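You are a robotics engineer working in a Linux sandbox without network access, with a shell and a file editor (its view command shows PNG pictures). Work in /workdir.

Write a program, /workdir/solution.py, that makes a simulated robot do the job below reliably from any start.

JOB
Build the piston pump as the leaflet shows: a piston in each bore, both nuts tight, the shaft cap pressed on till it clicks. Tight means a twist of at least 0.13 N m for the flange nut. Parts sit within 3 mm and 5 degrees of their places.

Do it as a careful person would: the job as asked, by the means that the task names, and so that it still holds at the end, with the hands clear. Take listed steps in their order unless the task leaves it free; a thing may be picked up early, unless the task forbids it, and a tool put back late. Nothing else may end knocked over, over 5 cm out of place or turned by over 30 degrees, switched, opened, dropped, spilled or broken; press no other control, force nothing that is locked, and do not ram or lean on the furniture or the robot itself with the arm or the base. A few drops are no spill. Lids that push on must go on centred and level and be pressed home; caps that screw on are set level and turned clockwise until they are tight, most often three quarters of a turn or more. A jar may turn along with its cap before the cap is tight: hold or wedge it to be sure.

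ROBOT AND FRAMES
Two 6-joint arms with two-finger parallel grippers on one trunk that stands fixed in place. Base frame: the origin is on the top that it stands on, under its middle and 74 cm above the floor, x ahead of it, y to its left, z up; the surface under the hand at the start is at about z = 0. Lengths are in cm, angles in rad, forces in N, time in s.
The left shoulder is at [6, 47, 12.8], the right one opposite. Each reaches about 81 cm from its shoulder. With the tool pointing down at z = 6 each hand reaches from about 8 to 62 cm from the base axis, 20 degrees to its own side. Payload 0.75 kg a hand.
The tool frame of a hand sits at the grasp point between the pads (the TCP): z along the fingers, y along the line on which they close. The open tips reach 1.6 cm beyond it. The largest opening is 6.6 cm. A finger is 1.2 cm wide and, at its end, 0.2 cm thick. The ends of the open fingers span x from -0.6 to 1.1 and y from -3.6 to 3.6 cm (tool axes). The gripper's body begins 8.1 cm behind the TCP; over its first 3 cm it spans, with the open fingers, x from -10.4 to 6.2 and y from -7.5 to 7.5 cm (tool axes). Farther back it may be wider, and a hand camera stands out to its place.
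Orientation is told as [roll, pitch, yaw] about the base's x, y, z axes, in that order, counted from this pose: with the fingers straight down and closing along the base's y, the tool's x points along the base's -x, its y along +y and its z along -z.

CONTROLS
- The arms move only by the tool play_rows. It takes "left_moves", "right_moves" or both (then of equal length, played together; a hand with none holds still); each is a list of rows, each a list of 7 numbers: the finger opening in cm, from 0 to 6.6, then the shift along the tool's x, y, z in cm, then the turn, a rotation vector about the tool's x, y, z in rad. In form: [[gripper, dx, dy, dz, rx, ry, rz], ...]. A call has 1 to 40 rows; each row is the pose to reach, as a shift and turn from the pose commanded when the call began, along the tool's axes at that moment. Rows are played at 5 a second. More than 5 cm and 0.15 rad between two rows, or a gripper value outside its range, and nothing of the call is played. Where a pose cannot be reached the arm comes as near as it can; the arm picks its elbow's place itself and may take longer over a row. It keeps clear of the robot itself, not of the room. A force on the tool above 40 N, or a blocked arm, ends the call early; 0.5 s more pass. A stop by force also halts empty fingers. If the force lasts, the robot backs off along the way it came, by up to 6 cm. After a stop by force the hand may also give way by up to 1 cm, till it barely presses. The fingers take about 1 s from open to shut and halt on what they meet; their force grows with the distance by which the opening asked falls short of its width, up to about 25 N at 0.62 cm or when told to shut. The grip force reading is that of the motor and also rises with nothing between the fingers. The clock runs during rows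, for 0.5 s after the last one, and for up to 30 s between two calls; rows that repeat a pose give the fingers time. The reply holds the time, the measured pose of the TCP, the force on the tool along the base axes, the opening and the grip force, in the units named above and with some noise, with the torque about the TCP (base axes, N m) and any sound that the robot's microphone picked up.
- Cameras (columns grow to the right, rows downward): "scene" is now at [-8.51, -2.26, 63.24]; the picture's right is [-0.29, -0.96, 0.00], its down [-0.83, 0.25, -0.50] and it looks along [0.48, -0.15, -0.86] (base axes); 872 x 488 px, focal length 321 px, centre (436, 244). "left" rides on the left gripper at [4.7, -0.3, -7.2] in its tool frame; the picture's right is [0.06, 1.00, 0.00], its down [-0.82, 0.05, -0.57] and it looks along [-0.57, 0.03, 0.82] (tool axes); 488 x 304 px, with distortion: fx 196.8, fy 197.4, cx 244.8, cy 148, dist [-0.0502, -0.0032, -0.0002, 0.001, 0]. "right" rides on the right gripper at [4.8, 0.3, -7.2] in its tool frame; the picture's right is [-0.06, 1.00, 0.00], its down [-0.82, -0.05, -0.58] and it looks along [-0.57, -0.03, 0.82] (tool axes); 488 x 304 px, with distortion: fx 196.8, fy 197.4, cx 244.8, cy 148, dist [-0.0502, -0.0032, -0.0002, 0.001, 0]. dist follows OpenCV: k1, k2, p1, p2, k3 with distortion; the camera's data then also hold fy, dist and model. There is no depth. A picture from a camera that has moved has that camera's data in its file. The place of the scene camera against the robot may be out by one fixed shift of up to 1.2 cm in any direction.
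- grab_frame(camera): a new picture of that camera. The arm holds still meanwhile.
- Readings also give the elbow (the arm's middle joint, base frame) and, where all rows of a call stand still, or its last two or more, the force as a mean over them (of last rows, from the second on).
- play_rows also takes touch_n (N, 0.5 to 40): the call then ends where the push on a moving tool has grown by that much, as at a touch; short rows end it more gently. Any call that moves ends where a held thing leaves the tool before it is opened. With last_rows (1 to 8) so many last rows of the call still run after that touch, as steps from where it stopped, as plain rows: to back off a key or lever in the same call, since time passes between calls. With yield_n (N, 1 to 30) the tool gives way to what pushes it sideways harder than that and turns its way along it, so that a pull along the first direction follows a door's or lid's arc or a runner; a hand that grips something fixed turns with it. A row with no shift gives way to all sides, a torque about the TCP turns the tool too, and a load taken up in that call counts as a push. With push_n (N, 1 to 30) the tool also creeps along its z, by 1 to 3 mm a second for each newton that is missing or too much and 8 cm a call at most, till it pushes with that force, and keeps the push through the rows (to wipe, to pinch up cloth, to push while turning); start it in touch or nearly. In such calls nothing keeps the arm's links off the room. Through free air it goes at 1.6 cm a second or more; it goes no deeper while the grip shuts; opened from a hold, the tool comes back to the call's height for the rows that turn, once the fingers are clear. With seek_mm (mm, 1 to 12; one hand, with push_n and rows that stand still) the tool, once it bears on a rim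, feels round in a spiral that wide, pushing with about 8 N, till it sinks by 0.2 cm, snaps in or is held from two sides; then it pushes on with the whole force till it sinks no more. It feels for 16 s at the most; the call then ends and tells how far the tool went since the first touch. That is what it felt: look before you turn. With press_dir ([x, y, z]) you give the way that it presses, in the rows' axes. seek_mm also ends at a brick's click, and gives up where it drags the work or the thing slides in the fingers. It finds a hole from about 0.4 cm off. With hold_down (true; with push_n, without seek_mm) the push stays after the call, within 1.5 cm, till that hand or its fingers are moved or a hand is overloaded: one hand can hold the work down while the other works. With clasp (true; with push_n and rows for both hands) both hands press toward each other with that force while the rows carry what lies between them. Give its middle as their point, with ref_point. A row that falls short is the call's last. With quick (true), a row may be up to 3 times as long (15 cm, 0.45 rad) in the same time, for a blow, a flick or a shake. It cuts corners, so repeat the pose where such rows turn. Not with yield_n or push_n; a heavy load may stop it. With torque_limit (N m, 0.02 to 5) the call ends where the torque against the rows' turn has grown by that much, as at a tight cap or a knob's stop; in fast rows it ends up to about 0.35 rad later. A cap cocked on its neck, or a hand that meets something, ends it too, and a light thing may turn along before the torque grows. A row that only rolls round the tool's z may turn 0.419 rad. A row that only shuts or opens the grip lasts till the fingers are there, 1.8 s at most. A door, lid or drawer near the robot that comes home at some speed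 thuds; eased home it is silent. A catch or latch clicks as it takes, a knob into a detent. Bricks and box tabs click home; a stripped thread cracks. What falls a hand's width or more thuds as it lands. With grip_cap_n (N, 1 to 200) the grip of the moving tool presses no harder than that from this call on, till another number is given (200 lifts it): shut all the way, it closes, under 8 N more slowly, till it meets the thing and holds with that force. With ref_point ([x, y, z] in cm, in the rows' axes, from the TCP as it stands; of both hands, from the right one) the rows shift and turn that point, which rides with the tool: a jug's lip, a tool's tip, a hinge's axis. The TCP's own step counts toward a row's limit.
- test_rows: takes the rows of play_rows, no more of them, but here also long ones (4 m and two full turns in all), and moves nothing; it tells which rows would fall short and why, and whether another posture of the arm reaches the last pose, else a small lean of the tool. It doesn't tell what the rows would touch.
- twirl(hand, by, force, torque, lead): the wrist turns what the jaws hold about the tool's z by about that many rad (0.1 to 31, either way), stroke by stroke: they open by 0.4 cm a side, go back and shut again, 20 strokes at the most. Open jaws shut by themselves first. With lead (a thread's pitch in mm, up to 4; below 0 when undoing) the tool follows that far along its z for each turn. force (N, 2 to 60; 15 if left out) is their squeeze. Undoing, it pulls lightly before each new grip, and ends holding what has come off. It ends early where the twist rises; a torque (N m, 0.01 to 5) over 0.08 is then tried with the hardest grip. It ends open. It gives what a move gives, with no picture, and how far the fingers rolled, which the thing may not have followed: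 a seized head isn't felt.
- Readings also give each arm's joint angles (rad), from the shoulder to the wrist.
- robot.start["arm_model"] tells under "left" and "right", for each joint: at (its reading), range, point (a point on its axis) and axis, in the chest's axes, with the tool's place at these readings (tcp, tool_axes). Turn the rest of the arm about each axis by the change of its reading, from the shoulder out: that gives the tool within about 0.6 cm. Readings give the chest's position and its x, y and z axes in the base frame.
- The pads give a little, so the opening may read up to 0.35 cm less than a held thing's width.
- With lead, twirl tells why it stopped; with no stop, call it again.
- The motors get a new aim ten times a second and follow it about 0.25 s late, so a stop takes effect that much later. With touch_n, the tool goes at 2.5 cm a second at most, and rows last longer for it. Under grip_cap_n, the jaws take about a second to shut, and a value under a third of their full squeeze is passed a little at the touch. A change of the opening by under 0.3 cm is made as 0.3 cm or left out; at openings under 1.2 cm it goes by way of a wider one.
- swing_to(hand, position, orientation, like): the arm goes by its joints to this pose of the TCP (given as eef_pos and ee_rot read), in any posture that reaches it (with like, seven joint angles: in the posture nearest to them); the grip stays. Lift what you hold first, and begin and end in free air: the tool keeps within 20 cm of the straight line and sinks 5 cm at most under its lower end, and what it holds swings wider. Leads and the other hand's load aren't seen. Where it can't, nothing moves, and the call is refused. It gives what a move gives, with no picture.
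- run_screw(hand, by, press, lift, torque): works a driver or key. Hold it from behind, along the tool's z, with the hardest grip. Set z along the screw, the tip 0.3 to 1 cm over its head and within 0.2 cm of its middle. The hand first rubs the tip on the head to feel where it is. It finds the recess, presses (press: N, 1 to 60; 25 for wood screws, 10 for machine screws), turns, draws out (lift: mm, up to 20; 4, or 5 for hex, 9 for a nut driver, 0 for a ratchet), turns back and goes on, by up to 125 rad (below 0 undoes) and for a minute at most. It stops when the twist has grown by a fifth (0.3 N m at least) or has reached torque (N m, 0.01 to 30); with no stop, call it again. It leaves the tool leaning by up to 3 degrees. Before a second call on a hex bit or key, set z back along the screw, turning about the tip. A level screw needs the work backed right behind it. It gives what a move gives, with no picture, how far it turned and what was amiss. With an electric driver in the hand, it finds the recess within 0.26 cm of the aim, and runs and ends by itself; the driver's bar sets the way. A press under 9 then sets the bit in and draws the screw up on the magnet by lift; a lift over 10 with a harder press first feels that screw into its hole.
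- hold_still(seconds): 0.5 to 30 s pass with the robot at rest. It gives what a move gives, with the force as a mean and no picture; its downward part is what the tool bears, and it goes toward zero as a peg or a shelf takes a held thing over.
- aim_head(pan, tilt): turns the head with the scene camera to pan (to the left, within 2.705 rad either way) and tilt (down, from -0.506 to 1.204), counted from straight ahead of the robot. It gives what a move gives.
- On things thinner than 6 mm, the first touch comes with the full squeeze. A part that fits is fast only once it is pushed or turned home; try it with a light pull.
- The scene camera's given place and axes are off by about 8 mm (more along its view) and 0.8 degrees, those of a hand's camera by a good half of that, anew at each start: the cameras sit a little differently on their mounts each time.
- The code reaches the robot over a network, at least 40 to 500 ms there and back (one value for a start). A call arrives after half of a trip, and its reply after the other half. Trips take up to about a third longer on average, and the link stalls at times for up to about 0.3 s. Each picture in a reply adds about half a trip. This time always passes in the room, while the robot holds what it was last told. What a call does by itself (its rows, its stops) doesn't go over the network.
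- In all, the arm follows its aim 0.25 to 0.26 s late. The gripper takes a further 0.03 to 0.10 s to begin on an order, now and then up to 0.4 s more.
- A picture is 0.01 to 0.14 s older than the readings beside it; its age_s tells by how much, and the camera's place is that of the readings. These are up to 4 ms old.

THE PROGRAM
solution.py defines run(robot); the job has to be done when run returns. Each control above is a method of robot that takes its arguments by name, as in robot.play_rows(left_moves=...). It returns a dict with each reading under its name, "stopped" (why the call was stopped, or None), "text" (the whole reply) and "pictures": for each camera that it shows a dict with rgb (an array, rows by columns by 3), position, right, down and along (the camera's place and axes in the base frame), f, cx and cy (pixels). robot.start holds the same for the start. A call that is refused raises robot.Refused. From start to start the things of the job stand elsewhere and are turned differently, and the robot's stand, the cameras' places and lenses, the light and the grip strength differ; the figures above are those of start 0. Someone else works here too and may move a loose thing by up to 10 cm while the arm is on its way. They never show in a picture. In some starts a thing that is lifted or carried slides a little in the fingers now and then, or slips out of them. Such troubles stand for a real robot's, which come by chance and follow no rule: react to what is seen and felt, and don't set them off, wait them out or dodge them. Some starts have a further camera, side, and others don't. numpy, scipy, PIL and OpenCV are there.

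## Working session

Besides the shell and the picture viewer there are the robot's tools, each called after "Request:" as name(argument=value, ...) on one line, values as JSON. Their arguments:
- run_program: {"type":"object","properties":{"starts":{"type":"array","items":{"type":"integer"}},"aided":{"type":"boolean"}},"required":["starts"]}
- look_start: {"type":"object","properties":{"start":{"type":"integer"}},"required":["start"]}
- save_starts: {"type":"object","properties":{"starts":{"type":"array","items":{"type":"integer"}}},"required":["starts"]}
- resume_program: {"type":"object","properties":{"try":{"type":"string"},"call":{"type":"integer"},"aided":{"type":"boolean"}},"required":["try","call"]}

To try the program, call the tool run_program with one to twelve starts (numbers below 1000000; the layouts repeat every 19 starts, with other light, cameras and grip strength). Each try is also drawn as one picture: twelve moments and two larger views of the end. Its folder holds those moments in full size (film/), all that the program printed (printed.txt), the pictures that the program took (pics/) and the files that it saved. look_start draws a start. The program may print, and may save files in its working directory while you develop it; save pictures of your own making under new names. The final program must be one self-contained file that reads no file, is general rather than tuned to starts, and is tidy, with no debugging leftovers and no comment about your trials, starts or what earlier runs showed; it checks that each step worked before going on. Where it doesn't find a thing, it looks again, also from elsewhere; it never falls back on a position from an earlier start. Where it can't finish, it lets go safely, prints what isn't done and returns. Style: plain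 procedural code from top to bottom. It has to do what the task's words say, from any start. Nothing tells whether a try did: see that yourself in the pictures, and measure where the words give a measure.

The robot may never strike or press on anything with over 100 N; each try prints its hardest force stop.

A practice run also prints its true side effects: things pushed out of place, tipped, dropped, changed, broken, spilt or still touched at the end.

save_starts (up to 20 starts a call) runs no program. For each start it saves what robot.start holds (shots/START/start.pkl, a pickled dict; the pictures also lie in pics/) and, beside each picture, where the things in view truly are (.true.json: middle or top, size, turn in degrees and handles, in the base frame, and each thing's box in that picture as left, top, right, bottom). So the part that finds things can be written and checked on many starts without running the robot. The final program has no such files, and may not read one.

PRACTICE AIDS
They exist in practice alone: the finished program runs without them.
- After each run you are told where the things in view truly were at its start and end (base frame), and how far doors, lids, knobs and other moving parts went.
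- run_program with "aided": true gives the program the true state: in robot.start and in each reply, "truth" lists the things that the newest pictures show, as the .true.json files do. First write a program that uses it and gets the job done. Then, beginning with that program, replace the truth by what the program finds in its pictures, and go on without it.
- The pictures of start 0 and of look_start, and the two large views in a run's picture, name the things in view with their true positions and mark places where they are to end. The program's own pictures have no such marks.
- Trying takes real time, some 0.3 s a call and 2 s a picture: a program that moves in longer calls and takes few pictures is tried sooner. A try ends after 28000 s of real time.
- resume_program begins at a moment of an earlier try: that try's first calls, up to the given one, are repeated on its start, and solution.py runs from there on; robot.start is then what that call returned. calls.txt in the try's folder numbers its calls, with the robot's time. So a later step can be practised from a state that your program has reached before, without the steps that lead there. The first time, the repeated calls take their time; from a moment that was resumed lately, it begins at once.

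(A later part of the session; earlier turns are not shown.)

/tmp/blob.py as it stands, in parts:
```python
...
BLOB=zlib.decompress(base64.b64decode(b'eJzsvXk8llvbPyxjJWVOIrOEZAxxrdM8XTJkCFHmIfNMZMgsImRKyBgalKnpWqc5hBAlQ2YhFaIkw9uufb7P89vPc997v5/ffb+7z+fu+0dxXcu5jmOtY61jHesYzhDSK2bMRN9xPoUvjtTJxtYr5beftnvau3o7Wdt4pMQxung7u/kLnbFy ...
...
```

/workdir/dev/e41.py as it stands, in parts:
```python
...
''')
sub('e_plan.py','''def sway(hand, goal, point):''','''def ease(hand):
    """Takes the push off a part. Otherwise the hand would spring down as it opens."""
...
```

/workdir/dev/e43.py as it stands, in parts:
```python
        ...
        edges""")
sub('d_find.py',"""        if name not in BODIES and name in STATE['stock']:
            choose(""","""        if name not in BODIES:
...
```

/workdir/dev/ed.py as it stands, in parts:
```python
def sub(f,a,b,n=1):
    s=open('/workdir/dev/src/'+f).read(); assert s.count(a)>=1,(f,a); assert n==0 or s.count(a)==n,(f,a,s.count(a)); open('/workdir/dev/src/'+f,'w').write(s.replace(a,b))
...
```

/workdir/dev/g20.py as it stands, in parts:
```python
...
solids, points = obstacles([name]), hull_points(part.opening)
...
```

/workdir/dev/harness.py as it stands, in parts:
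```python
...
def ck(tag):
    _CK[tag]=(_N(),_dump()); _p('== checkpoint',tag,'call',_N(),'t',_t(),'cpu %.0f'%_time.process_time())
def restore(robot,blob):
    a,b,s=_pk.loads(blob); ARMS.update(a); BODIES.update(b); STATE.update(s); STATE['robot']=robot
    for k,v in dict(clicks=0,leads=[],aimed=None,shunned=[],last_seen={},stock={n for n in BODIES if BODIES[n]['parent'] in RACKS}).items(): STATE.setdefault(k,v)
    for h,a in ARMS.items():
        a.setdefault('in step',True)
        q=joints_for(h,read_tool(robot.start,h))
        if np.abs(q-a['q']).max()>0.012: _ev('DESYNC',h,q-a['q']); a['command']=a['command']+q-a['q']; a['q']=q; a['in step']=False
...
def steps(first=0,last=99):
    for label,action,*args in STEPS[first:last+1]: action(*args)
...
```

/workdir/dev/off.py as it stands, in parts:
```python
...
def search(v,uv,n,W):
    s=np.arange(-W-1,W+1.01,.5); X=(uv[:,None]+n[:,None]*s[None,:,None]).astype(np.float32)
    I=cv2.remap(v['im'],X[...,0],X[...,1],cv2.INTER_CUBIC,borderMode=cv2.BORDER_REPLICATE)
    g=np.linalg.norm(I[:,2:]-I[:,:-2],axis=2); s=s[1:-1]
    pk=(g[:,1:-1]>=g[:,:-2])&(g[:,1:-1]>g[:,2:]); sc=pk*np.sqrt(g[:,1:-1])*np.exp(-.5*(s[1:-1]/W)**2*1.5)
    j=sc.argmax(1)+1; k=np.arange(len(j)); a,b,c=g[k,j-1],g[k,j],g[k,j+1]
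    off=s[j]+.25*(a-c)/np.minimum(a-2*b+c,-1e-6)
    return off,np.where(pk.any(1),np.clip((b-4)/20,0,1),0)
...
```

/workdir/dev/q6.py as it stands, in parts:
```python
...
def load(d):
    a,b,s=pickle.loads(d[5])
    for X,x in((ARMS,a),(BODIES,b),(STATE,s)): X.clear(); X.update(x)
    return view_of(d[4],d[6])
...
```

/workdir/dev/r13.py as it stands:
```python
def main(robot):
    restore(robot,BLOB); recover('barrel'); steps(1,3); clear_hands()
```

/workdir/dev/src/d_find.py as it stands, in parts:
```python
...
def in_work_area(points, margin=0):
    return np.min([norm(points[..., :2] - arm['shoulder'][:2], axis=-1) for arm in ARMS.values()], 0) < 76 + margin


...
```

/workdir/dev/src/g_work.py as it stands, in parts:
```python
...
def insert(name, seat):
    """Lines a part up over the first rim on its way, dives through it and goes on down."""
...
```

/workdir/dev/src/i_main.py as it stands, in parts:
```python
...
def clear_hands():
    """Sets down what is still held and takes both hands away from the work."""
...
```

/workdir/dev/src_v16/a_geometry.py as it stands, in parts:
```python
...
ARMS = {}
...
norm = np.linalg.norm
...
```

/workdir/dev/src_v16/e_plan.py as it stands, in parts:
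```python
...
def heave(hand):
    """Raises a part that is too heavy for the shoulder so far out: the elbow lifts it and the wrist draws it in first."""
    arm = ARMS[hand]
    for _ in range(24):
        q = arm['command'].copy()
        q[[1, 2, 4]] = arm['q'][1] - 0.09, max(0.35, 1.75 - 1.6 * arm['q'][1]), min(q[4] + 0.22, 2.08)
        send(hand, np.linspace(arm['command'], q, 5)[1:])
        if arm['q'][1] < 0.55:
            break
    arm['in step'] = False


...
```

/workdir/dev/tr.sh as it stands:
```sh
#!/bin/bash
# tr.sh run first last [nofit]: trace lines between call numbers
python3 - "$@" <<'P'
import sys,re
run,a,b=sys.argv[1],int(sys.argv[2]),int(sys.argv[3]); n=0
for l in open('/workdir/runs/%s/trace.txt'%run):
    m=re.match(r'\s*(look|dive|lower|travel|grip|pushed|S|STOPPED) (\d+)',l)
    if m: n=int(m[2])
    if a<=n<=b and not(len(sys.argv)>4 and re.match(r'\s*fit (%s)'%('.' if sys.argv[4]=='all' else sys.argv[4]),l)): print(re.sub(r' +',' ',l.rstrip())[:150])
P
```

Request:
resume_program(try="076_start139", call=61)

```text
start 139: the program ran to its end; ended at 199 s after 50 calls; force stops 3, the hardest at 40 N; side effects: pump barrel is still touched; pump barrel does not stay where it was left; picture: runs/077_start139/film.png
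truly, at the start (base frame, cm): valve plate middle [29.0, -44.7, 2.7], turned 96.0 degrees; cylinder barrel middle [61.4, 1.3, 2.5], turned 121.0 degrees; guide collar middle [64.0, 13.9, 1.9], turned 104.0 degrees; retainer plate middle [28.1, -36.2, 2.6], turned 96.0 degrees; piston middle [50.8, -43.9, 3.6], turned 57.0 degrees; piston middle [53.0, -40.6, 3.6], turned 57.0 degrees; piston middle [55.1, -37.2, 3.6], turned 57.0 degrees; piston middle [57.3, -33.8, 3.6], turned 57.0 degrees; piston middle [48.5, -40.1, 3.6], turned 57.0 degrees; piston middle [50.7, -36.7, 3.6], turned 57.0 degrees; piston middle [52.8, -33.4, 3.6], turned 57.0 degrees; drive shaft middle [61.4, 24.6, 6.6], turned 104.0 degrees; thrust plate middle [27.2, -27.8, 2.7], turned 96.0 degrees; shaft bearing middle [62.9, 19.3, 1.8], turned 104.0 degrees; pump housing middle [40.6, 12.7, 4.9], turned 72.0 degrees; flange nut middle [68.7, 15.1, 1.9], turned 104.0 degrees
truly, at the end (base frame, cm): valve plate middle [46.5, -10.0, 4.3], turned 90.0 degrees; cylinder barrel middle [45.0, -15.2, 11.9], turned 134.0 degrees; guide collar middle [64.0, 13.9, 1.9], turned 104.0 degrees; retainer plate middle [28.1, -36.2, 2.6], turned 96.0 degrees; piston middle [57.3, -33.8, 3.6], turned 57.0 degrees; piston middle [48.5, -40.1, 3.6], turned 57.0 degrees; piston middle [50.7, -36.7, 3.6], turned 57.0 degrees; piston middle [52.8, -33.4, 3.6], turned 57.0 degrees; drive shaft middle [61.4, 24.6, 6.6], turned 104.0 degrees; thrust plate middle [27.2, -27.8, 2.7], turned 96.0 degrees; shaft bearing middle [62.9, 19.3, 1.8], turned 104.0 degrees; pump housing middle [40.6, 12.7, 4.9], turned 72.0 degrees; flange nut middle [68.7, 15.1, 1.9], turned 104.0 degrees; flange nut middle [67.5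, 19.9, 1.9], turned 104.0 degrees; shaft cap middle [66.5, 24.8, 2.2], turned 104.0 degrees; piston holder middle [52.4, -37.8, 1.5], turned 57.0 degrees
61 MISHAP barrel [] [66.04  0.05 14.88]
66 FOUND barrel None [65.21 -0.66 -0.01 -0.    0.    0.43]
104 STOPPED 104 stopped in row 3 (right hand): the force on the tool passed its limit at 40 N (the reading
107 STOPPED 107 stopped in row 4 (right hand): the force on the tool passed its limit at 40 N (the reading
110 STOPPED 110 stopped in row 4 (right hand): the force on the tool passed its limit at 40 N (the reading
111 FAIL barrel Stuck('the right arm is blocked') [('install', 2051), ('hand_over', 1952), ('carry', 1927), ('put', 1896), ('travel', 1232)]
111 EXC barrel Stuck('the right arm is blocked') [('install', 2051), ('hand_over', 1952), ('carry', 1927), ('put', 1896), ('travel', 1232)]
```

```bash
cd /workdir/dev; ./tr.sh 077_start139 60 120 all | head -120; ls /workdir/runs/077_start139 /workdir/runs/077_start139/film
```

```text
 grip 62 1.2 -> width 1.2 force 0.0
 slide 63 [64.72 1.07 24.74]
STEP 1 barrel
 LOOK AT [66.04 0.05 0. ] 24 0
 travel 65 left [49.5 12.98 24. ] miss [-0.03 -0.08 0.16] t 118.0
 look 66 left
!! FOUND barrel None [65.21 -0.66 -0.01 -0. 0. 0.43]
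HAND OVER barrel
TAKE barrel right tilt 0.90 [65.21 -0.66 -0.01]
 travel 67 left [32. 47. 36.] miss [ 0.06 -0.01 -0.17] t 126.4
 travel 68 right [58.55 -6.57 13.8 ] miss [-0.14 -0.02 0.31] t 131.3
 look 69 right
 travel 70 right [64.95 -1. 9.83] miss [-0.08 -0.04 0.76] t 133.8
 dive 71 [ 0.5 0.4 -4. ] rot [ 2. -12. -5.] n 1 trim [ 2. -15. 21. -16. -17. 13.]
 look 72 right
 dive 73 [ 0.7 -2.1 0.5] rot [-4. -1. 3.] n 2 trim [ 4. -15. 22. -19. -17. 15.]
 dive 74 [ 0.2 -1.7 1.2] rot [-4. 2. 4.] n 3 trim [ 5. -14. 21. -20. -15. 15.]
 dive 75 [-0.3 -1.6 0.6] rot [2. 1. 6.] n 4 trim [ 5. -13. 20. -15. -15. 10.]
 dive 76 [-0.1 0. -0.3] rot [ 3. 2. -0.] n 5 trim [ 5. -13. 19. -13. -15. 9.]
 grip 77 0 -> width 5.75 force 25.4
 look 102 right
 hold True [-2.63 0.02 -2.49 -0.12 0.87 -0.28]
PUT barrel None [35. -3. 0. 0. 0. 1.8]
!! STOPPED 104 stopped in row 3 (right hand): the force on the tool passed its limit at 40 N (the reading
 slide 105 [ 47.04 -14.22 12.35]
!! STOPPED 107 stopped in row 4 (right hand): the force on the tool passed its limit at 40 N (the reading
 slide 108 [ 46.72 -13.79 12.05]
!! STOPPED 110 stopped in row 4 (right hand): the force on the tool passed its limit at 40 N (the reading
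 slide 111 [ 46.43 -14.02 11.31]
!! FAIL barrel Stuck('the right arm is blocked') [('install', 2051), ('hand_over', 1952), ('carry', 1927), ('put', 1896), ('travel', 1232)]
== checkpoint fail call 111 t 198.9 cpu 5
!! EXC barrel Stuck('the right arm is blocked') [('install', 2051), ('hand_over', 1952), ('carry', 1927), ('put', 1896), ('travel', 1232)]
== checkpoint end call 111 t 198.9 cpu 5
/workdir/runs/077_start139:
calls.txt
ck.pkl
film
film.png
log.pkl
o066.jpg
o069.jpg
o072.jpg
o102.jpg
pics
printed.txt
solution.py
trace.txt

/workdir/runs/077_start139/film:
00_0s.png
01_12s.png
02_35s.png
03_46s.png
04_61s.png
05_80s.png
06_100s.png
07_126s.png
08_142s.png
09_158s.png
10_188s.png
11_199s.png
```

View /workdir/runs/077_start139/film.png

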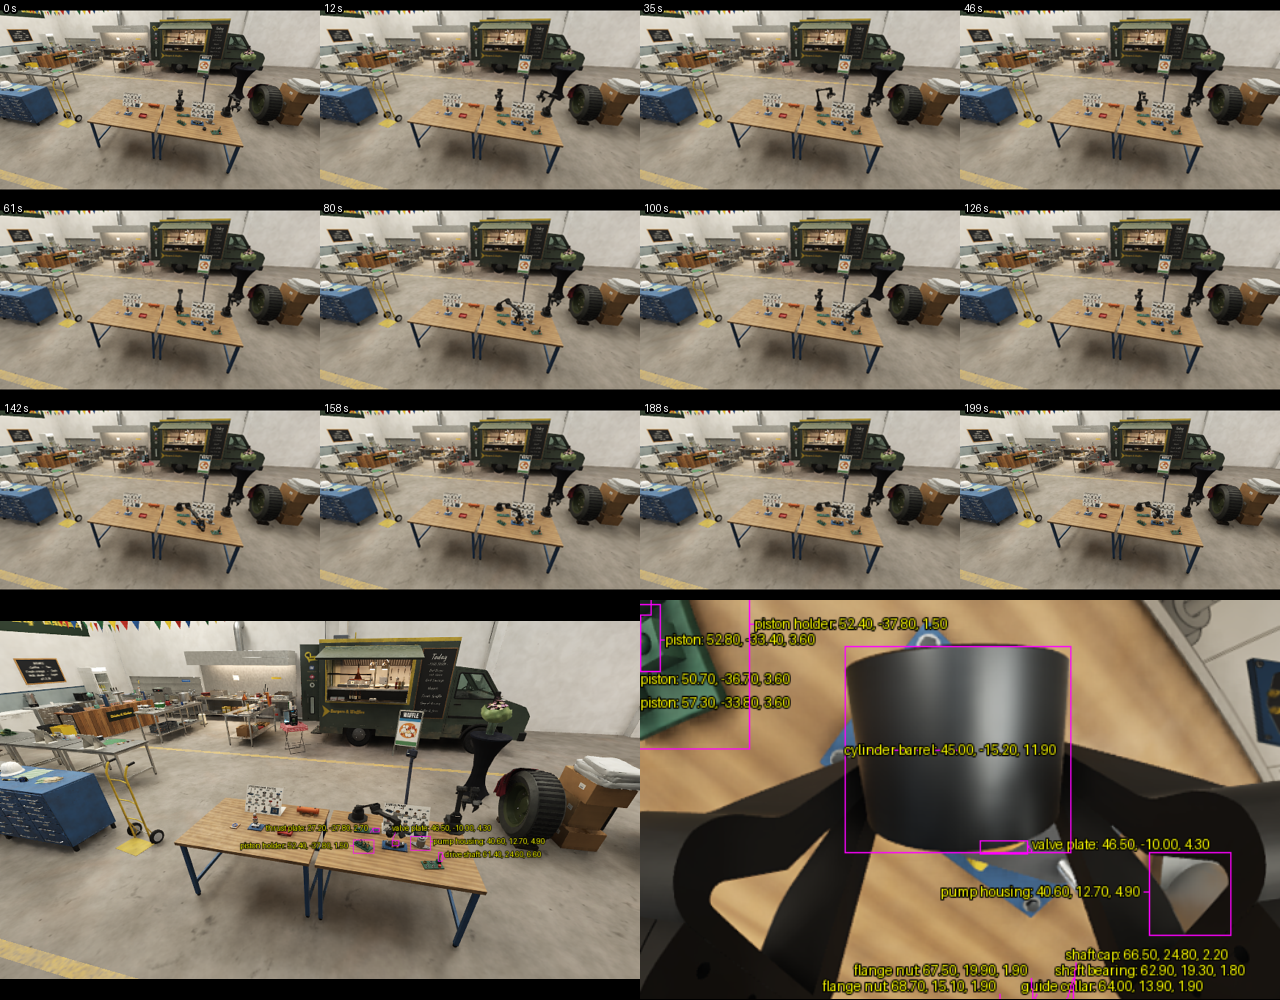

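```bash
cd /workdir/dev; cat > /tmp/a4.py <<'E'
import sys; sys.path.insert(0,'/workdir/dev')
from lib import *
run,hand,a,b,off=sys.argv[1],sys.argv[2],int(sys.argv[3]),int(sys.argv[4]),int(sys.argv[5])
L=pickle.load(open('/workdir/runs/%s/log.pkl'%run,'rb'))
for k,(n,kw,r) in enumerate(L):
    if a<=k+off<=b and isinstance(r,dict) and hand+'_eef_pos' in r:
        print(k+off,n,len(kw.get(hand+'_moves',[])),np.array(r[hand+'_eef_pos']),np.array(r[hand+'_joint angles'])[[0,1,3,4,5,6]],r[hand+'_force'],r[hand+'_width'],(r.get('stopped') or '')[:40])
E
python3 /tmp/a4.py 077_start139 right 74 112 61; echo; python3 /tmp/a4.py 076_start139 left 58 63 0; grep -l "HAND OVER barrel" /workdir/runs/07*/trace.txt /workdir/runs/06*/trace.txt
```

```text
74 play_rows 12 [63.22  0.12  4.29] [ 0.691  1.037  0.763 -0.024  0.41  -0.082] [2.4, 2.3, 1.6] 6.6 
75 play_rows 12 [63.18  0.11  4.24] [ 0.693  1.037  0.763 -0.035  0.412 -0.073] [2.2, 2.0, 2.5] 6.6 
76 play_rows 12 [63.1   0.24  4.14] [ 0.695  1.04   0.756 -0.028  0.419 -0.082] [1.5, 1.6, 2.5] 6.6 
77 play_rows 2 [63.14  0.3   4.04] [ 0.695  1.04   0.764 -0.035  0.4   -0.075] [0.4, 0.3, 3.1] 5.75 
78 play_rows 8 [64.66  1.46 23.21] [ 0.695  1.018  0.3   -0.031  0.653 -0.079] [-7.5, -6.7, -5.1] 5.75 
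79 play_rows 4 [63.08  0.08 18.93] [ 0.695  1.021  0.305 -0.028  0.869 -0.079] [-1.7, 0.0, -6.9] 5.75 
80 play_rows 4 [60.96 -1.86 16.35] [ 0.695  1.026  0.281 -0.03   1.1   -0.079] [-2.0, -1.1, -6.7] 5.75 
81 play_rows 4 [58.41 -4.13 11.62] [ 0.695  1.03   0.34  -0.033  1.274 -0.077] [10.8, 8.5, -6.8] 5.75 
82 play_rows 4 [55.2  -6.76 11.23] [ 0.695  1.019  0.321 -0.031  1.513 -0.079] [-2.2, -1.7, -8.3] 5.75 
83 play_rows 4 [52.1  -9.42 10.74] [ 0.695  1.021  0.305 -0.033  1.731 -0.079] [6.6, 5.1, -5.8] 5.75 
84 play_rows 4 [ 48.63 -12.23  10.53] [ 0.695  1.019  0.323 -0.031  1.944 -0.079] [7.8, 5.3, -5.0] 5.75 
85 play_rows 4 [ 46.45 -14.04  11.38] [ 0.695  1.018  0.318 -0.033  2.093 -0.079] [8.0, 6.2, -5.0] 5.75 
86 play_rows 4 [ 46.41 -14.09  11.2 ] [ 0.695  1.011  0.337 -0.033  2.086 -0.079] [9.7, 8.9, -5.0] 5.75 
87 play_rows 4 [ 46.45 -14.03  12.94] [ 0.695  1.     0.291 -0.033  2.11  -0.079] [-4.3, -2.9, -8.2] 5.75 
88 play_rows 4 [ 46.49 -14.05  11.54] [ 0.695  1.007  0.332 -0.035  2.086 -0.08 ] [8.8, 8.6, -6.8] 5.75 
89 play_rows 4 [ 46.43 -14.08  11.24] [ 0.695  1.004  0.349 -0.035  2.077 -0.08 ] [11.7, 8.6, -4.7] 5.75 
90 play_rows 4 [ 46.44 -14.1   12.5 ] [ 0.695  0.99   0.33  -0.033  2.091 -0.079] [-2.3, -1.9, -9.0] 5.75 
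91 play_rows 4 [ 46.45 -14.03  13.84] [ 0.695  0.986  0.286 -0.033  2.112 -0.079] [-3.7, -2.4, -6.5] 5.75 
92 play_rows 4 [ 46.44 -14.03  13.65] [ 0.695  0.984  0.295 -0.033  2.108 -0.079] [-2.0, -1.8, -8.2] 5.75 
93 play_rows 4 [ 46.44 -14.07  13.08] [ 0.695  0.986  0.314 -0.033  2.098 -0.079] [-0.4, -0.4, -9.7] 5.75 
94 play_rows 4 [ 46.43 -14.04  13.9 ] [ 0.695  0.984  0.288 -0.033  2.112 -0.079] [-1.3, -2.2, -8.8] 5.75 
95 play_rows 4 [ 46.38 -14.08  13.06] [ 0.695  0.97   0.347 -0.033  2.08  -0.08 ] [-0.7, -1.1, -9.0] 5.75 
96 play_rows 4 [ 46.44 -14.1   13.75] [ 0.695  0.97   0.321 -0.035  2.094 -0.08 ] [8.5, 6.6, -6.3] 5.75 
97 play_rows 4 [ 46.41 -14.1   15.3 ] [ 0.695  0.956  0.288 -0.033  2.112 -0.079] [-3.3, -2.5, -7.9] 5.75 
98 play_rows 4 [ 46.38 -14.11  14.48] [ 0.695  0.942  0.347 -0.031  2.08  -0.08 ] [10.1, 9.3, -4.1] 5.75 
99 play_rows 4 [ 46.33 -14.13  15.71] [ 0.695  0.93   0.325 -0.031  2.094 -0.08 ] [7.4, 5.1, -4.9] 5.75 
100 play_rows 4 [ 46.35 -14.13  15.54] [ 0.695  0.93   0.333 -0.033  2.089 -0.08 ] [9.8, 8.9, -4.2] 5.75 
101 play_rows 4 [ 46.29 -14.16  16.65] [ 0.695  0.92   0.311 -0.033  2.101 -0.079] [-2.6, -3.1, -8.8] 5.75 
103 swing_to 0 [ 46.35 -14.21  16.42] [ 0.695  0.934  0.293 -0.035  2.112 -0.079] [-4.5, -3.4, -6.0] 5.75 
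104 play_rows 25 [ 46.24 -13.85   9.5 ] [ 0.7    0.956  0.501 -0.031  1.97  -0.105] [-8.5, -7.6, -7.0] 5.75 stopped in row 3 (right hand): the force
105 play_rows 2 [ 46.13 -13.79  11.85] [ 0.7    0.984  0.363 -0.024  2.072 -0.098] [4.1, 3.5, -4.4] 5.73 
106 swing_to 0 [ 46.16 -13.86  11.43] [ 0.7    0.988  0.374 -0.026  2.065 -0.096] [3.7, 1.2, -3.8] 5.73 
107 play_rows 24 [ 45.83 -13.51   8.76] [ 0.709  0.96   0.518 -0.024  1.96  -0.106] [-6.0, -3.9, -5.7] 5.45 stopped in row 4 (right hand): the force
108 play_rows 2 [ 45.81 -13.36  11.54] [ 0.709  0.981  0.382 -0.019  2.056 -0.096] [-9.1, -8.6, -7.9] 5.45 
109 swing_to 0 [ 45.79 -13.41  10.94] [ 0.707  0.988  0.391 -0.019  2.054 -0.094] [3.9, 4.1, -3.7] 5.45 
110 play_rows 24 [ 45.77 -13.52   8.15] [ 0.709  0.965  0.531 -0.024  1.95  -0.106] [-3.1, -2.2, -3.4] 5.43 stopped in row 4 (right hand): the force
111 play_rows 2 [ 45.56 -13.62  10.79] [ 0.709  0.942  0.483 -0.023  2.004 -0.096] [-11.7, -10.4, -7.7] 5.43 

59 play_rows 8 [61.46  1.75  3.78] [ 0.75   0.963  0.895 -0.522  0.489  0.672] [0.5, -2.5, 1.5] 6.6 
60 play_rows 2 [61.52  1.72  3.7 ] [ 0.749  0.963  0.899 -0.529  0.475  0.675] [1.8, -2.8, 6.7] 5.75 
61 play_rows 8 [64.83  0.59 18.36] [ 0.747  0.958  0.541 -0.522  0.632  0.674] [-6.2, 6.2, -2.8] 0.0 stopped in row 6 (left hand): the held t
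62 play_rows 2 [64.8   0.59 18.32] [ 0.747  0.958  0.539 -0.517  0.637  0.67 ] [-5.8, 6.1, -1.1] 1.2 
63 play_rows 6 [64.42  0.88 24.47] [ 0.745  1.007  0.251 -0.407  0.817  0.524] [-2.6, 2.4, 0.3] 1.2 
/workdir/runs/072_start101/trace.txt
/workdir/runs/075_start120/trace.txt
/workdir/runs/076_start139/trace.txt
/workdir/runs/077_start139/trace.txt
/workdir/runs/060_start25/trace.txt
/workdir/runs/061_start44/trace.txt
/workdir/runs/066_start63/trace.txt
/workdir/runs/067_start82/trace.txt
```

```bash
cd /workdir/dev; for r in 072_start101 075_start120 067_start82; do n=$(grep -A14 "TAKE barrel" /workdir/runs/$r/trace.txt | head -40 | grep -m1 "grip" | awk '{print $2}'); n=$(awk '/TAKE barrel/{f=1} f&&/ grip /{print $2; exit}' /workdir/runs/$r/trace.txt); echo $r $n; python3 /tmp/a4.py $r left $n $((n+18)) 0 | cut -c1-120; done
```

```text
072_start101 62
62 play_rows 2 [61.59  1.68  3.7 ] [ 0.749  0.965  0.897 -0.527  0.473  0.672] [-2.9, 3.0, 4.3] 5.74 
63 play_rows 8 [65.54  0.88 22.49] [ 0.745  0.988  0.386 -0.531  0.688  0.681] [8.2, -8.3, -10.6] 5.74 
64 play_rows 4 [64.67  3.77 20.93] [ 0.745  0.99   0.34  -0.524  0.925  0.674] [1.6, -1.8, -8.2] 5.74 
65 play_rows 4 [63.12  6.69 17.64] [ 0.745  0.986  0.365 -0.527  1.129  0.686] [7.9, -7.3, -7.9] 5.74 
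66 play_rows 4 [60.83  9.81 15.81] [ 0.745  0.986  0.353 -0.529  1.356  0.684] [2.2, -2.2, -9.6] 5.74 
67 play_rows 4 [58.03 12.69 14.07] [ 0.745  0.983  0.375 -0.527  1.559  0.689] [15.1, -13.3, -6.1] 5.74 
68 play_rows 4 [54.55 15.48 14.56] [ 0.745  0.981  0.339 -0.525  1.801  0.681] [10.4, -10.3, -6.8] 5.74 
69 play_rows 4 [51.07 17.89 15.88] [ 0.745  0.948  0.365 -0.527  1.998  0.689] [9.5, -7.8, -5.0] 5.74 
70 play_rows 4 [49.67 18.64 17.34] [ 0.745  0.922  0.368 -0.527  2.072  0.691] [6.2, -5.1, -5.7] 5.74 
71 play_rows 4 [49.58 18.78 18.69] [ 0.745  0.913  0.333 -0.534  2.091  0.684] [8.6, -9.2, -3.6] 5.74 
72 play_rows 4 [49.4  18.79 19.63] [ 0.745  0.894  0.335 -0.529  2.091  0.679] [-0.6, 1.0, -7.7] 5.74 
73 play_rows 4 [49.36 18.98 20.62] [ 0.745  0.867  0.349 -0.532  2.084  0.681] [0.6, -0.3, -8.0] 5.74 
74 play_rows 4 [49.16 19.22 21.4 ] [ 0.745  0.836  0.38  -0.531  2.077  0.686] [8.6, -9.1, -3.5] 5.74 
75 play_rows 4 [48.77 19.54 21.68] [ 0.745  0.805  0.433 -0.527  2.068  0.693] [9.2, -6.7, -3.3] 5.74 
76 play_rows 4 [48.28 19.94 22.04] [ 0.745  0.773  0.482 -0.524  2.068  0.693] [10.4, -9.7, -2.1] 5.74 
77 play_rows 4 [47.68 20.52 22.47] [ 0.745  0.735  0.539 -0.524  2.066  0.689] [10.7, -10.8, -0.8] 5.74 
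78 play_rows 4 [47.01 21.1  22.93] [ 0.745  0.703  0.585 -0.524  2.075  0.688] [11.8, -10.2, -1.4] 5.74 
79 play_rows 4 [46.43 21.65 23.22] [ 0.745  0.67   0.639 -0.525  2.073  0.691] [8.2, -7.5, -3.6] 5.74 
80 play_rows 4 [45.81 22.25 23.62] [ 0.745  0.635  0.693 -0.525  2.072  0.689] [10.0, -9.2, -1.8] 5.74 
075_start120 111
111 play_rows 2 [61.56  1.72  3.58] [ 0.745  0.965  0.899 -0.504  0.471  0.648] [-1.5, -0.5, 6.1] 5.75 
112 play_rows 8 [65.58  0.79 21.42] [ 0.74   0.981  0.428 -0.513  0.66   0.667] [9.6, -10.5, -10.5] 5.75 
113 play_rows 4 [64.65  3.46 20.11] [ 0.74   0.984  0.374 -0.497  0.897  0.642] [4.4, -4.5, -9.0] 5.75 
114 play_rows 4 [63.09  6.47 16.54] [ 0.74   0.979  0.403 -0.503  1.103  0.661] [18.5, -18.0, -4.9] 5.75 
115 play_rows 4 [60.83  9.44 15.64] [ 0.74   0.984  0.358 -0.496  1.34   0.648] [4.1, -4.1, -8.4] 5.75 
116 play_rows 4 [58.04 12.36 14.36] [ 0.74   0.981  0.36  -0.499  1.555  0.648] [7.2, -8.1, -7.9] 5.75 
117 play_rows 4 [54.86 15.04 14.2 ] [ 0.74   0.977  0.351 -0.501  1.77   0.649] [10.7, -9.4, -6.5] 5.75 
118 play_rows 4 [51.08 17.54 16.32] [ 0.74   0.969  0.295 -0.504  2.023  0.634] [-1.1, 0.5, -7.3] 5.75 
119 play_rows 4 [49.69 18.39 15.87] [ 0.74   0.941  0.375 -0.496  2.063  0.654] [4.8, -4.2, -6.0] 5.75 
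120 play_rows 4 [49.48 18.59 17.6 ] [ 0.74   0.908  0.375 -0.497  2.07   0.654] [5.9, -5.5, -4.2] 5.75 
121 play_rows 4 [49.33 18.79 19.34] [ 0.74   0.876  0.374 -0.499  2.075  0.656] [9.2, -8.4, -2.9] 5.75 
122 play_rows 4 [49.04 18.98 21.35] [ 0.74   0.848  0.347 -0.499  2.091  0.641] [0.0, 0.9, -7.5] 5.75 
123 play_rows 4 [48.81 19.24 21.34] [ 0.74   0.808  0.428 -0.494  2.063  0.66 ] [11.1, -9.3, -2.2] 5.75 
124 play_rows 4 [48.1 19.8 21.8] [ 0.74   0.782  0.466 -0.499  2.082  0.653] [0.4, 0.0, -8.6] 5.75 
125 play_rows 4 [47.75 20.14 22.09] [ 0.74   0.759  0.501 -0.499  2.08   0.649] [11.5, -10.1, -0.7] 5.75 
126 play_rows 4 [47.32 20.53 22.41] [ 0.74   0.728  0.55  -0.499  2.072  0.651] [6.9, -6.5, -3.8] 5.75 
127 play_rows 4 [46.78 21.05 22.73] [ 0.742  0.695  0.602 -0.499  2.072  0.651] [11.3, -10.6, -0.7] 5.75 
128 play_rows 4 [46.25 21.48 23.06] [ 0.742  0.668  0.641 -0.499  2.075  0.651] [10.8, -9.6, -1.7] 5.75 
129 play_rows 4 [45.79 21.93 23.39] [ 0.742  0.644  0.677 -0.499  2.077  0.651] [8.8, -7.6, -2.3] 5.75 
067_start82 59
59 play_rows 2 [61.51  1.74  3.71] [ 0.749  0.962  0.904 -0.545  0.471  0.696] [-5.6, 4.2, 4.3] 5.75 
60 play_rows 8 [65.5   1.02 22.83] [ 0.747  0.981  0.393 -0.553  0.689  0.71 ] [8.3, -7.9, -11.5] 5.75 
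61 play_rows 4 [64.69  3.65 19.93] [ 0.747  0.979  0.393 -0.548  0.895  0.714] [15.9, -15.3, -7.0] 5.75 
62 play_rows 4 [63.14  6.64 16.83] [ 0.747  0.977  0.407 -0.545  1.105  0.71 ] [15.3, -15.9, -7.6] 5.75 
63 play_rows 4 [60.81  9.8  15.09] [ 0.747  0.979  0.394 -0.539  1.335  0.71 ] [7.6, -8.5, -8.5] 5.75 
64 play_rows 4 [57.95 12.82 14.78] [ 0.747  0.977  0.363 -0.539  1.571  0.703] [4.1, -3.3, -10.2] 5.75 
65 play_rows 4 [54.81 15.44 14.38] [ 0.747  0.967  0.38  -0.538  1.77   0.703] [13.5, -12.5, -6.4] 5.75 
66 play_rows 4 [51.04 17.97 16.54] [ 0.747  0.946  0.347 -0.541  2.009  0.7  ] [0.6, -1.0, -8.7] 5.75 
67 play_rows 4 [49.68 18.77 18.02] [ 0.747  0.909  0.367 -0.536  2.073  0.703] [0.2, -0.5, -9.0] 5.75 
68 play_rows 4 [49.47 18.97 19.97] [ 0.747  0.885  0.34  -0.539  2.089  0.696] [6.4, -5.7, -5.3] 5.75 
69 play_rows 4 [49.4 19.1 21. ] [ 0.745  0.852  0.368 -0.538  2.073  0.703] [10.3, -8.9, -2.1] 5.75 
70 play_rows 4 [48.95 19.53 21.64] [ 0.745  0.803  0.44  -0.532  2.058  0.714] [10.3, -10.3, -2.5] 5.75 
71 play_rows 4 [48.31 20.18 22.23] [ 0.745  0.775  0.476 -0.541  2.075  0.705] [10.9, -10.6, -0.6] 5.75 
72 play_rows 4 [47.76 20.58 22.61] [ 0.745  0.744  0.524 -0.538  2.075  0.705] [11.8, -11.4, -1.3] 5.75 
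73 play_rows 4 [47.38 21.   22.82] [ 0.745  0.717  0.569 -0.538  2.072  0.703] [11.4, -10.6, -1.0] 5.75 
74 play_rows 4 [46.77 21.57 23.27] [ 0.745  0.681  0.623 -0.538  2.07   0.703] [11.9, -10.3, -1.4] 5.75 
75 play_rows 4 [46.29 22.03 23.52] [ 0.745  0.66   0.654 -0.539  2.077  0.703] [11.8, -8.9, -2.2] 5.75 
76 play_rows 4 [45.68 22.58 23.75] [ 0.745  0.627  0.71  -0.539  2.073  0.707] [9.8, -8.6, -2.4] 5.75 
77 play_rows 4 [45.08 23.05 24.12] [ 0.745  0.599  0.749 -0.536  2.077  0.703] [9.0, -8.8, -1.7] 5.75 
```

```bash
cd /workdir/dev; cat > e44.py <<'E'
from ed import *
sub('e_plan.py',"    for _ in range(24):\n        q = arm['command'].copy()","    for _ in range(70):\n        q = arm['command'].copy()")
E
PYTHONPATH=. python3 e44.py; python3 res.py 076_start139 mishap61 r13.py
```

```text
try 076_start139 call 61
```

Request:
resume_program(try="076_start139", call=61)

```text
start 139: the program ran to its end; ended at 604 s after 147 calls; force stops 0; side effects: none; picture: runs/078_start139/film.png
truly, at the start (base frame, cm): valve plate middle [29.0, -44.7, 2.7], turned 96.0 degrees; cylinder barrel middle [61.4, 1.3, 2.5], turned 121.0 degrees; guide collar middle [64.0, 13.9, 1.9], turned 104.0 degrees; retainer plate middle [28.1, -36.2, 2.6], turned 96.0 degrees; piston middle [50.8, -43.9, 3.6], turned 57.0 degrees; piston middle [53.0, -40.6, 3.6], turned 57.0 degrees; piston middle [55.1, -37.2, 3.6], turned 57.0 degrees; piston middle [57.3, -33.8, 3.6], turned 57.0 degrees; piston middle [48.5, -40.1, 3.6], turned 57.0 degrees; piston middle [50.7, -36.7, 3.6], turned 57.0 degrees; piston middle [52.8, -33.4, 3.6], turned 57.0 degrees; drive shaft middle [61.4, 24.6, 6.6], turned 104.0 degrees; thrust plate middle [27.2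, -27.8, 2.7], turned 96.0 degrees; shaft bearing middle [62.9, 19.3, 1.8], turned 104.0 degrees; pump housing middle [40.6, 12.7, 4.9], turned 72.0 degrees; flange nut middle [68.7, 15.1, 1.9], turned 104.0 degrees
truly, at the end (base frame, cm): valve plate middle [46.5, -10.0, 4.3], turned 90.0 degrees; cylinder barrel middle [65.8, -0.1, 2.5], turned 124.0 degrees; guide collar middle [64.0, 13.9, 1.9], turned 104.0 degrees; retainer plate middle [28.1, -36.2, 2.6], turned 96.0 degrees; piston middle [50.8, -43.9, 3.6], turned 57.0 degrees; piston middle [53.0, -40.6, 3.6], turned 57.0 degrees; piston middle [55.1, -37.2, 3.6], turned 57.0 degrees; piston middle [57.3, -33.8, 3.6], turned 57.0 degrees; piston middle [48.5, -40.1, 3.6], turned 57.0 degrees; piston middle [50.7, -36.7, 3.6], turned 57.0 degrees; piston middle [52.8, -33.4, 3.6], turned 57.0 degrees; drive shaft middle [61.4, 24.6, 6.6], turned 104.0 degrees; thrust plate middle [27.2, -27.8, 2.7], turned 96.0 degrees; shaft bearing middle [62.9, 19.3, 1.8], turned 104.0 degrees; pump housing middle [40.6, 12.7, 4.9], turned 72.0 degrees; flange nut middle [68.7, 15.1, 1.9], turned 104.0 degrees
198 MISHAP barrel ['install', 'rake', 'easiest'] [66.4   0.64 -0.01]
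202 FOUND barrel None [66.26  0.77 -0.01 -0.   -0.    0.34]
202 MISHAP barrel ['install', 'rake', 'easiest'] [66.26  0.77 -0.01]
206 FOUND barrel None [66.21  0.82 -0.01 -0.    0.    0.34]
206 MISHAP barrel ['install', 'rake', 'easiest'] [66.21  0.82 -0.01]
208 FAIL barrel Stuck('the barrel could not be brought to its place') [('install', 2056)]
208 EXC barrel Stuck('the barrel could not be brought to its place') [('steps', 2328), ('install', 2056)]
```

```bash
cd /workdir/dev; ./tr.sh 078_start139 60 165 all | head -120
```

```text
 grip 62 1.2 -> width 1.2 force 0.0
 slide 63 [64.72 1.07 24.74]
STEP 1 barrel
 LOOK AT [66.04 0.05 0. ] 24 0
 travel 65 left [49.5 12.98 24. ] miss [ 0.02 -0.04 0.16] t 118.2
 look 66 left
!! FOUND barrel None [65.11 -0.69 -0.01 0. -0. 0.41]
HAND OVER barrel
TAKE barrel right tilt 0.90 [65.11 -0.69 -0.01]
 travel 67 left [32. 47. 36.] miss [ 0.08 -0.19 -0.14] t 126.9
 travel 68 right [58.35 -6.48 13.8 ] miss [-0.1 -0.04 0.32] t 131.9
 look 69 right
 travel 70 right [64.85 -0.97 9.83] miss [-0.18 -0.05 0.54] t 134.3
 dive 71 [ 0.5 -1. -3.2] rot [-4. -7. 4.] n 1 trim [ 2. -8. 7. -8. -1. 0.]
 look 72 right
 dive 73 [ 0.2 -0.7 -0.2] rot [ 7. -4. -3.] n 2 trim [ 3. -11. 14. -8. -9. 3.]
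 grip 74 0 -> width 5.75 force 26.1
!! STOPPED 75 stopped in row 6 (right hand): the held thing left the tool; the commanded pose is now the
!! MISHAP barrel ['take', 'heave', 'send'] [67.36 1.14 12.96]
== checkpoint mishap75 call 75 t 143.3 cpu 5
 grip 76 1.2 -> width 1.2 force 0.1
 slide 77 [66.01 -0.03 22.45]
 LOOK AT [67.36 1.14 0. ] 24 0
 travel 79 right [ 50.83 -11.82 24. ] miss [ 0.01 -0.01 0.28] t 150.4
 look 80 right
 LOOK AT [64.21 -1.82 2.5 ] 8 0
 travel 81 right [57.1 -7.34 10.5 ] miss [-0.02 0.09 -0.2 ] t 154.3
 look 82 right
 LOOK AT [61.63 -4.45 6.5 ] 8 0
 travel 83 right [54.48 -9.92 14.5 ] miss [0.02 0.06 0.32] t 157.3
 look 84 right
 LOOK AT [76.36 1.14 0. ] 24 0
 travel 85 right [ 54.07 -14.1 24. ] miss [0.13 0. 0.3 ] t 161.3
 look 86 right
 LOOK AT [66.66 0.3 2.5 ] 8 0
 travel 87 right [57.2 -7.08 10.5 ] miss [ 0.07 -0.12 -0.25] t 165.2
 look 88 right
 LOOK AT [58.36 1.14 0. ] 24 0
 travel 89 right [ 45.11 -11.04 24. ] miss [0.05 0.03 0.24] t 168.9
 look 90 right
 LOOK AT [67.36 13.14 0. ] 24 0
 travel 91 right [ 32. -47. 36.] miss [ 0.02 -0.14 0.03] t 175.4
 travel 92 left [51.6 21.84 24. ] miss [-0.04 0.1 0.06] t 178.9
 look 93 left
 LOOK AT [ 67.36 -10.86 0. ] 24 0
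 travel 94 left [32. 47. 36.] miss [-0.2 -0.14 0.2 ] t 185.0
 travel 95 right [ 51.85 -19.99 24. ] miss [ 0.06 0.14 -0.14] t 188.5
 look 96 right
 travel 97 right [ 9.31 -9.14 36. ] miss [-0.03 -0.12 -0.41] t 194.6
 look 98 right
 travel 99 right [ -6.68 -19.81 36. ] miss [-0.07 0. 0. ] t 200.2
 look 100 right
 travel 101 right [ 34.19 -57.26 36. ] miss [-0.05 0.06 0.13] t 208.1
 look 102 right
 LOOK AT [ 56.87 -79.89 2.87] 8 0
 travel 103 right [ 54.35 -78.26 10.87] miss [ 0.02 -0.06 -0.25] t 216.2
 look 104 right
 LOOK AT [ 25.68 -73.97 2.87] 8 0
 travel 105 right [ 23.91 -71.55 10.87] miss [-0.03 0.01 -0.03] t 222.6
 look 106 right
 LOOK AT [ 25.68 -73.97 2.87] 8 0.9
 travel 107 right [ 22.68 -73.85 10.87] miss [-0.01 -0.08 0.04] t 228.1
 look 108 right
 LOOK AT [ 25.68 -73.97 2.87] 8 -0.9
 travel 109 right [ 26.48 -71.08 10.87] miss [ 0.03 0.04 -0.13] t 236.5
 look 110 right
 LOOK AT [ 45.39 -70.98 2.87] 8 0
 travel 111 right [ 42.83 -69.42 10.87] miss [-0.03 -0.12 -0.12] t 243.7
 look 112 right
 LOOK AT [ 33.56 -73.51 4.07] 8 0
 travel 113 right [ 31.4 -71.43 12.07] miss [0.1 0.08 0.06] t 248.2
 look 114 right
 LOOK AT [ 33.56 -73.51 4.07] 8 0.9
 travel 115 right [ 30.59 -73.91 12.07] miss [ 0.07 0. -0.02] t 253.6
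 look 116 right
 LOOK AT [ 33.56 -73.51 4.07] 8 -0.9
 travel 117 right [ 33.85 -70.53 12.07] miss [ 0.07 -0.01 -0.02] t 261.4
 look 118 right
 travel 120 right [ 30.09 -12.6 36. ] miss [-0.07 0.15 0.2 ] t 271.8
 look 121 right
 travel 122 right [ 44.06 -29.25 36. ] miss [-0.07 -0.14 0.23] t 276.5
 look 123 right
 travel 124 right [ 29.18 -40.79 36. ] miss [-0.01 0.09 0.01] t 280.8
 look 125 right
 travel 126 right [ 19.77 -27.34 36. ] miss [-0.26 -0.41 0.12] t 286.9
 look 127 right
 travel 128 right [ 6. -23. 36.] miss [-0.05 -0.05 0.04] t 291.4
 look 129 right
 LOOK AT [ 12.44 -19.93 2.87] 8 0
 travel 130 right [ 11.05 -25.76 18.87] miss [ 0.06 -0.11 0.13] t 296.4
 look 131 right
 travel 132 right [ 24.78 -11.68 36. ] miss [-0.02 0.12 0.1 ] t 301.6
 look 133 right
 travel 134 right [ 39.1 -21.14 36. ] miss [ 0.01 0. -0.03] t 305.9
 look 135 right
 travel 136 right [ 46.75 -36.84 36. ] miss [0.13 0.16 0.03] t 310.5
 look 137 right
 LOOK AT [ 65.84 -70.25 2.87] 8 0
 travel 138 right [ 60.25 -68.07 10.87] miss [ 0.03 0. -0.16] t 317.3
 look 139 right
 LOOK AT [ 62.37 -70.23 2.87] 8 0
 travel 140 right [ 59.6 -69.09 10.87] miss [ 0.17 0.07 -0.14] t 320.8
 look 141 right
 LOOK AT [ 58. -71.24 2.87] 8 0
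 travel 142 right [ 55.28 -69.97 10.87] miss [0.02 0.04 0.19] t 324.4
 look 143 right
 LOOK AT [ 54.28 -70.2 4.07] 8 0
 travel 144 right [ 51.58 -68.9 12.07] miss [0.01 0.12 0.19] t 328.4
 look 145 right
 travel 146 right [ 32. -47. 36.] miss [-0.03 -0.04 0. ] t 334.3
 travel 147 left [ 9.31 9.14 36. ] miss [-0.2 -0.02 -0.1 ] t 338.8
 look 148 left
 travel 149 left [-6.68 19.81 36. ] miss [-0.37 -0.09 -0.2 ] t 345.4
 look 150 left
 travel 151 left [34.19 57.26 36. ] miss [-0.42 -0.05 0.27] t 353.9
 look 152 left
 travel 153 left [30.09 12.6 36. ] miss [-0.23 -0.01 0.02] t 360.9
 look 154 left
 LOOK AT [62.88 2.28 2.5 ] 8 0
 travel 155 left [55.8 7.84 10.5 ] miss [-0.11 -0.09 0.18] t 367.1
```

```bash
cd /workdir/dev; cat > /tmp/a5.py <<'E'
import glob,json,numpy as np,pickle
lo=[];
for f in sorted(glob.glob('/workdir/runs/0[67]*_start*/ck.pkl')):
    try: ck=pickle.load(open(f,'rb'))
    except Exception: continue
    if 'survey' in ck:
        a,b,s=pickle.loads(ck['survey'][1])
        for n in ('base','plate rack','piston rack','shaft rack','barrel','housing'):
            if n in b: lo.append((abs(b[n]['pose'][1,3]),n,f.split('/')[3],b[n]['pose'][:2,3].round(1)))
lo.sort(key=lambda x:-x[0]); print(*lo[:25],sep='\n')
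E
python3 /tmp/a5.py; grep -h "FOUND .* None" /workdir/runs/0[67]*/trace.txt | awk '{print}' | sed 's/.*\[//' | awk '{y=$2; if(y<0)y=-y; print y}' | sort -n | tail -5
```

```text
(np.float64(41.07296658519828), 'shaft rack', '076_start128', array([ 23. , -41.1]))
(np.float64(40.88907087277616), 'shaft rack', '074_start109', array([ 22.6, -40.9]))
(np.float64(40.55876276035422), 'shaft rack', '067_start90', array([ 22. , -40.6]))
(np.float64(40.48435987894468), 'shaft rack', '066_start71', array([ 22.3, -40.5]))
(np.float64(40.48008776545635), 'shaft rack', '061_start52', array([ 22.5, -40.5]))
(np.float64(38.65631385057616), 'shaft rack', '061_start41', array([ 23.7, -38.7]))
(np.float64(38.48158432241106), 'shaft rack', '074_start98', array([ 23.2, -38.5]))
(np.float64(38.44635363362331), 'shaft rack', '067_start79', array([ 23.2, -38.4]))
(np.float64(38.43764706151875), 'shaft rack', '060_start22', array([ 23.2, -38.4]))
(np.float64(38.41631048552401), 'piston rack', '061_start44', array([ 51.8, -38.4]))
(np.float64(38.25903257576339), 'shaft rack', '075_start117', array([ 23. , -38.3]))
(np.float64(38.199741467118), 'piston rack', '067_start82', array([ 51.9, -38.2]))
(np.float64(38.08851337439593), 'piston rack', '075_start120', array([ 51.9, -38.1]))
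(np.float64(38.00220763491897), 'piston rack', '072_start101', array([ 52.2, -38. ]))
(np.float64(37.99129688440557), 'piston rack', '066_start63', array([ 52.1, -38. ]))
(np.float64(37.75770282350899), 'piston rack', '060_start25', array([ 52.1, -37.8]))
(np.float64(37.65760905657724), 'piston rack', '076_start139', array([ 52.3, -37.7]))
(np.float64(36.99493787647935), 'shaft rack', '066_start53', array([ 23.2, -37. ]))
(np.float64(36.96275149094294), 'shaft rack', '074_start91', array([ 22.9, -37. ]))
(np.float64(36.72004578968507), 'shaft rack', '076_start129', array([ 23.3, -36.7]))
(np.float64(36.658310025715636), 'plate rack', '061_start44', array([ 27.4, -36.7]))
(np.float64(36.463118671344894), 'plate rack', '067_start82', array([ 27.5, -36.5]))
(np.float64(36.358538695135984), 'plate rack', '066_start63', array([ 27.8, -36.4]))
(np.float64(36.35084584478207), 'plate rack', '075_start120', array([ 27.6, -36.4]))
(np.float64(36.332162837268015), 'plate rack', '072_start101', array([ 27.8, -36.3]))
63.01
63.05
63.77
64.84
64.94
```

```bash
cd /workdir/dev; python3 - <<'E'
import glob,re
out=[]
for f in glob.glob('/workdir/runs/0[5-7]*/trace.txt'):
    for l in open(f):
        m=re.search(r'FOUND (.*) None \[(.*)\]',l)
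        if m:
            v=[float(x) for x in m[2].split()]; out.append((abs(v[1]),m[1],v[:3],f.split('/')[3]))
out.sort(reverse=True); print(*out[:8],sep='\n')
E
cat > e45.py <<'E'
from ed import *
sub('e_plan.py',"""        q[[1, 2, 4]] = arm['q'][1] - 0.09, max(0.35, 1.75 - 1.6 * arm['q'][1]), min(q[4] + 0.22, 2.08)
""","""        q[[1, 2, 4]] = arm['q'][1] - 0.09, max(0.35, 1.75 - 1.6 * arm['q'][1], q[2] - 0.2), min(q[4] + 0.22, 2.08)
""")
sub('d_find.py',"""    return np.min([norm(points[..., :2] - arm['shoulder'][:2], axis=-1) for arm in ARMS.values()], 0) < 76 + margin
""","""    reach = np.min([norm(points[..., :2] - arm['shoulder'][:2], axis=-1) for arm in ARMS.values()], 0)
    return (reach < 76 + margin) & (np.abs(points[..., 1]) < 62 + margin)
""")
E
PYTHONPATH=. python3 e45.py; grep -n "heave\|strain" src/*.py; grep -c "" /dev/null; for r in /workdir/runs/07[4-6]_start*; do python3 - $r <<'E'
import sys,re
L=open(sys.argv[1]+'/trace.txt').read().split('\n')
for k,l in enumerate(L):
    m=re.match(r'\s*grip (\d+) 0 ',l)
    if m and k+1<len(L):
        m2=re.match(r'\s*look (\d+)',L[k+1])
        if m2 and int(m2[1])-int(m[1])>3: print(sys.argv[1][-12:],m[1],m2[1],[x for x in L[:k] if x.startswith('TAKE')][-1])
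E
done
```

```text
(64.94, 'bearing', [49.35, 64.94, 2.8], '074_start102')
(64.84, 'bearing', [49.74, 64.84, 2.73], '074_start102')
(63.77, 'bearing', [47.17, 63.77, 2.33], '074_start102')
(63.05, 'bearing', [46.09, 63.05, 3.22], '074_start102')
(63.01, 'bearing', [48.29, 63.01, 3.26], '074_start102')
(62.88, 'bearing', [47.3, 62.88, 3.47], '074_start102')
(62.56, 'bearing', [44.27, 62.56, 3.64], '074_start102')
(62.29, 'bearing', [40.91, 62.29, 3.97], '074_start102')
src/e_plan.py:94:def strain(name, hand, tool):
src/e_plan.py:127:            taking = liking + [awkwardness(hand, source @ grip, lift, points, solids) + 0.4 * strain(name, hand, source @ grip)
src/e_plan.py:130:                putting = [awkwardness(hand, goal @ grip, rise, points, solids) + 0.3 * strain(name, hand, goal @ grip) ** 2
src/e_plan.py:131:                           if strain(name, hand, goal @ grip) < 3.5 else np.inf for grip in grips]
src/e_plan.py:200:def heave(hand):
src/g_work.py:109:    if strain(name, hand, pose_of(hand)) > 2.5:
src/g_work.py:110:        heave(hand)
0
075_start120 111 133 TAKE barrel left tilt 0.90 [61.15  0.92 -0.01]
```

```bash
cd /workdir/dev; python3 - <<'E'
import sys; sys.path.insert(0,'.')
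from ed import *
sub('d_find.py',"(np.abs(points[..., 1]) < 62 + margin)","(np.abs(points[..., 1]) < 62)")
E
cat > r13.py <<'E'
def main(robot):
    restore(robot,BLOB); steps(1,2); clear_hands()
E
python3 res.py 076_start139 s0 r13.py
```

```text
try 076_start139 call 52
```

Request:
resume_program(try="076_start139", call=52)

```text
start 139: the program ran to its end; ended at 354 s after 144 calls; force stops 0; side effects: none; picture: runs/079_start139/film.png
truly, at the start (base frame, cm): valve plate middle [29.0, -44.7, 2.7], turned 96.0 degrees; cylinder barrel middle [61.4, 1.3, 2.5], turned 121.0 degrees; guide collar middle [64.0, 13.9, 1.9], turned 104.0 degrees; retainer plate middle [28.1, -36.2, 2.6], turned 96.0 degrees; piston middle [50.8, -43.9, 3.6], turned 57.0 degrees; piston middle [53.0, -40.6, 3.6], turned 57.0 degrees; piston middle [55.1, -37.2, 3.6], turned 57.0 degrees; piston middle [57.3, -33.8, 3.6], turned 57.0 degrees; piston middle [48.5, -40.1, 3.6], turned 57.0 degrees; piston middle [50.7, -36.7, 3.6], turned 57.0 degrees; piston middle [52.8, -33.4, 3.6], turned 57.0 degrees; drive shaft middle [61.4, 24.6, 6.6], turned 104.0 degrees; thrust plate middle [27.2, -27.8, 2.7], turned 96.0 degrees; shaft bearing middle [62.9, 19.3, 1.8], turned 104.0 degrees; pump housing middle [40.6, 12.7, 4.9], turned 72.0 degrees; flange nut middle [68.7, 15.1, 1.9], turned 104.0 degrees
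truly, at the end (base frame, cm): valve plate middle [46.5, -10.0, 4.3], turned 90.0 degrees; cylinder barrel middle [46.5, -10.0, 7.1], turned -167.0 degrees; guide collar middle [46.5, -10.0, 9.3], turned 4.0 degrees; retainer plate middle [28.1, -36.2, 2.6], turned 96.0 degrees; piston middle [50.8, -43.9, 3.6], turned 57.0 degrees; piston middle [53.0, -40.6, 3.6], turned 57.0 degrees; piston middle [48.5, -40.1, 3.6], turned 57.0 degrees; drive shaft middle [61.4, 24.6, 6.6], turned 104.0 degrees; thrust plate middle [27.2, -27.8, 2.7], turned 96.0 degrees; shaft bearing middle [62.9, 19.3, 1.8], turned 104.0 degrees; pump housing middle [40.6, 12.7, 4.9], turned 72.0 degrees; flange nut middle [68.7, 15.1, 1.9], turned 104.0 degrees; flange nut middle [67.5, 19.9, 1.9], turned 104.0 degrees; shaft cap middle [66.5, 24.8, 2.2], turned 104.0 degrees; plate holder middle [28.1, -36.2, 1.4], turned 96.0 degrees; piston holder middle [52.4, -37.8, 1.5], turned 57.0 degrees
62 STOPPED 62 stopped in row 1 (left hand): the held thing left the tool; the commanded pose is now the 
62 MISHAP barrel ['take', 'heave', 'send'] [64.11  2.76  8.57]
67 FOUND barrel None [64.01  1.41 -0.01  0.    0.    0.47]
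196 END OK
```

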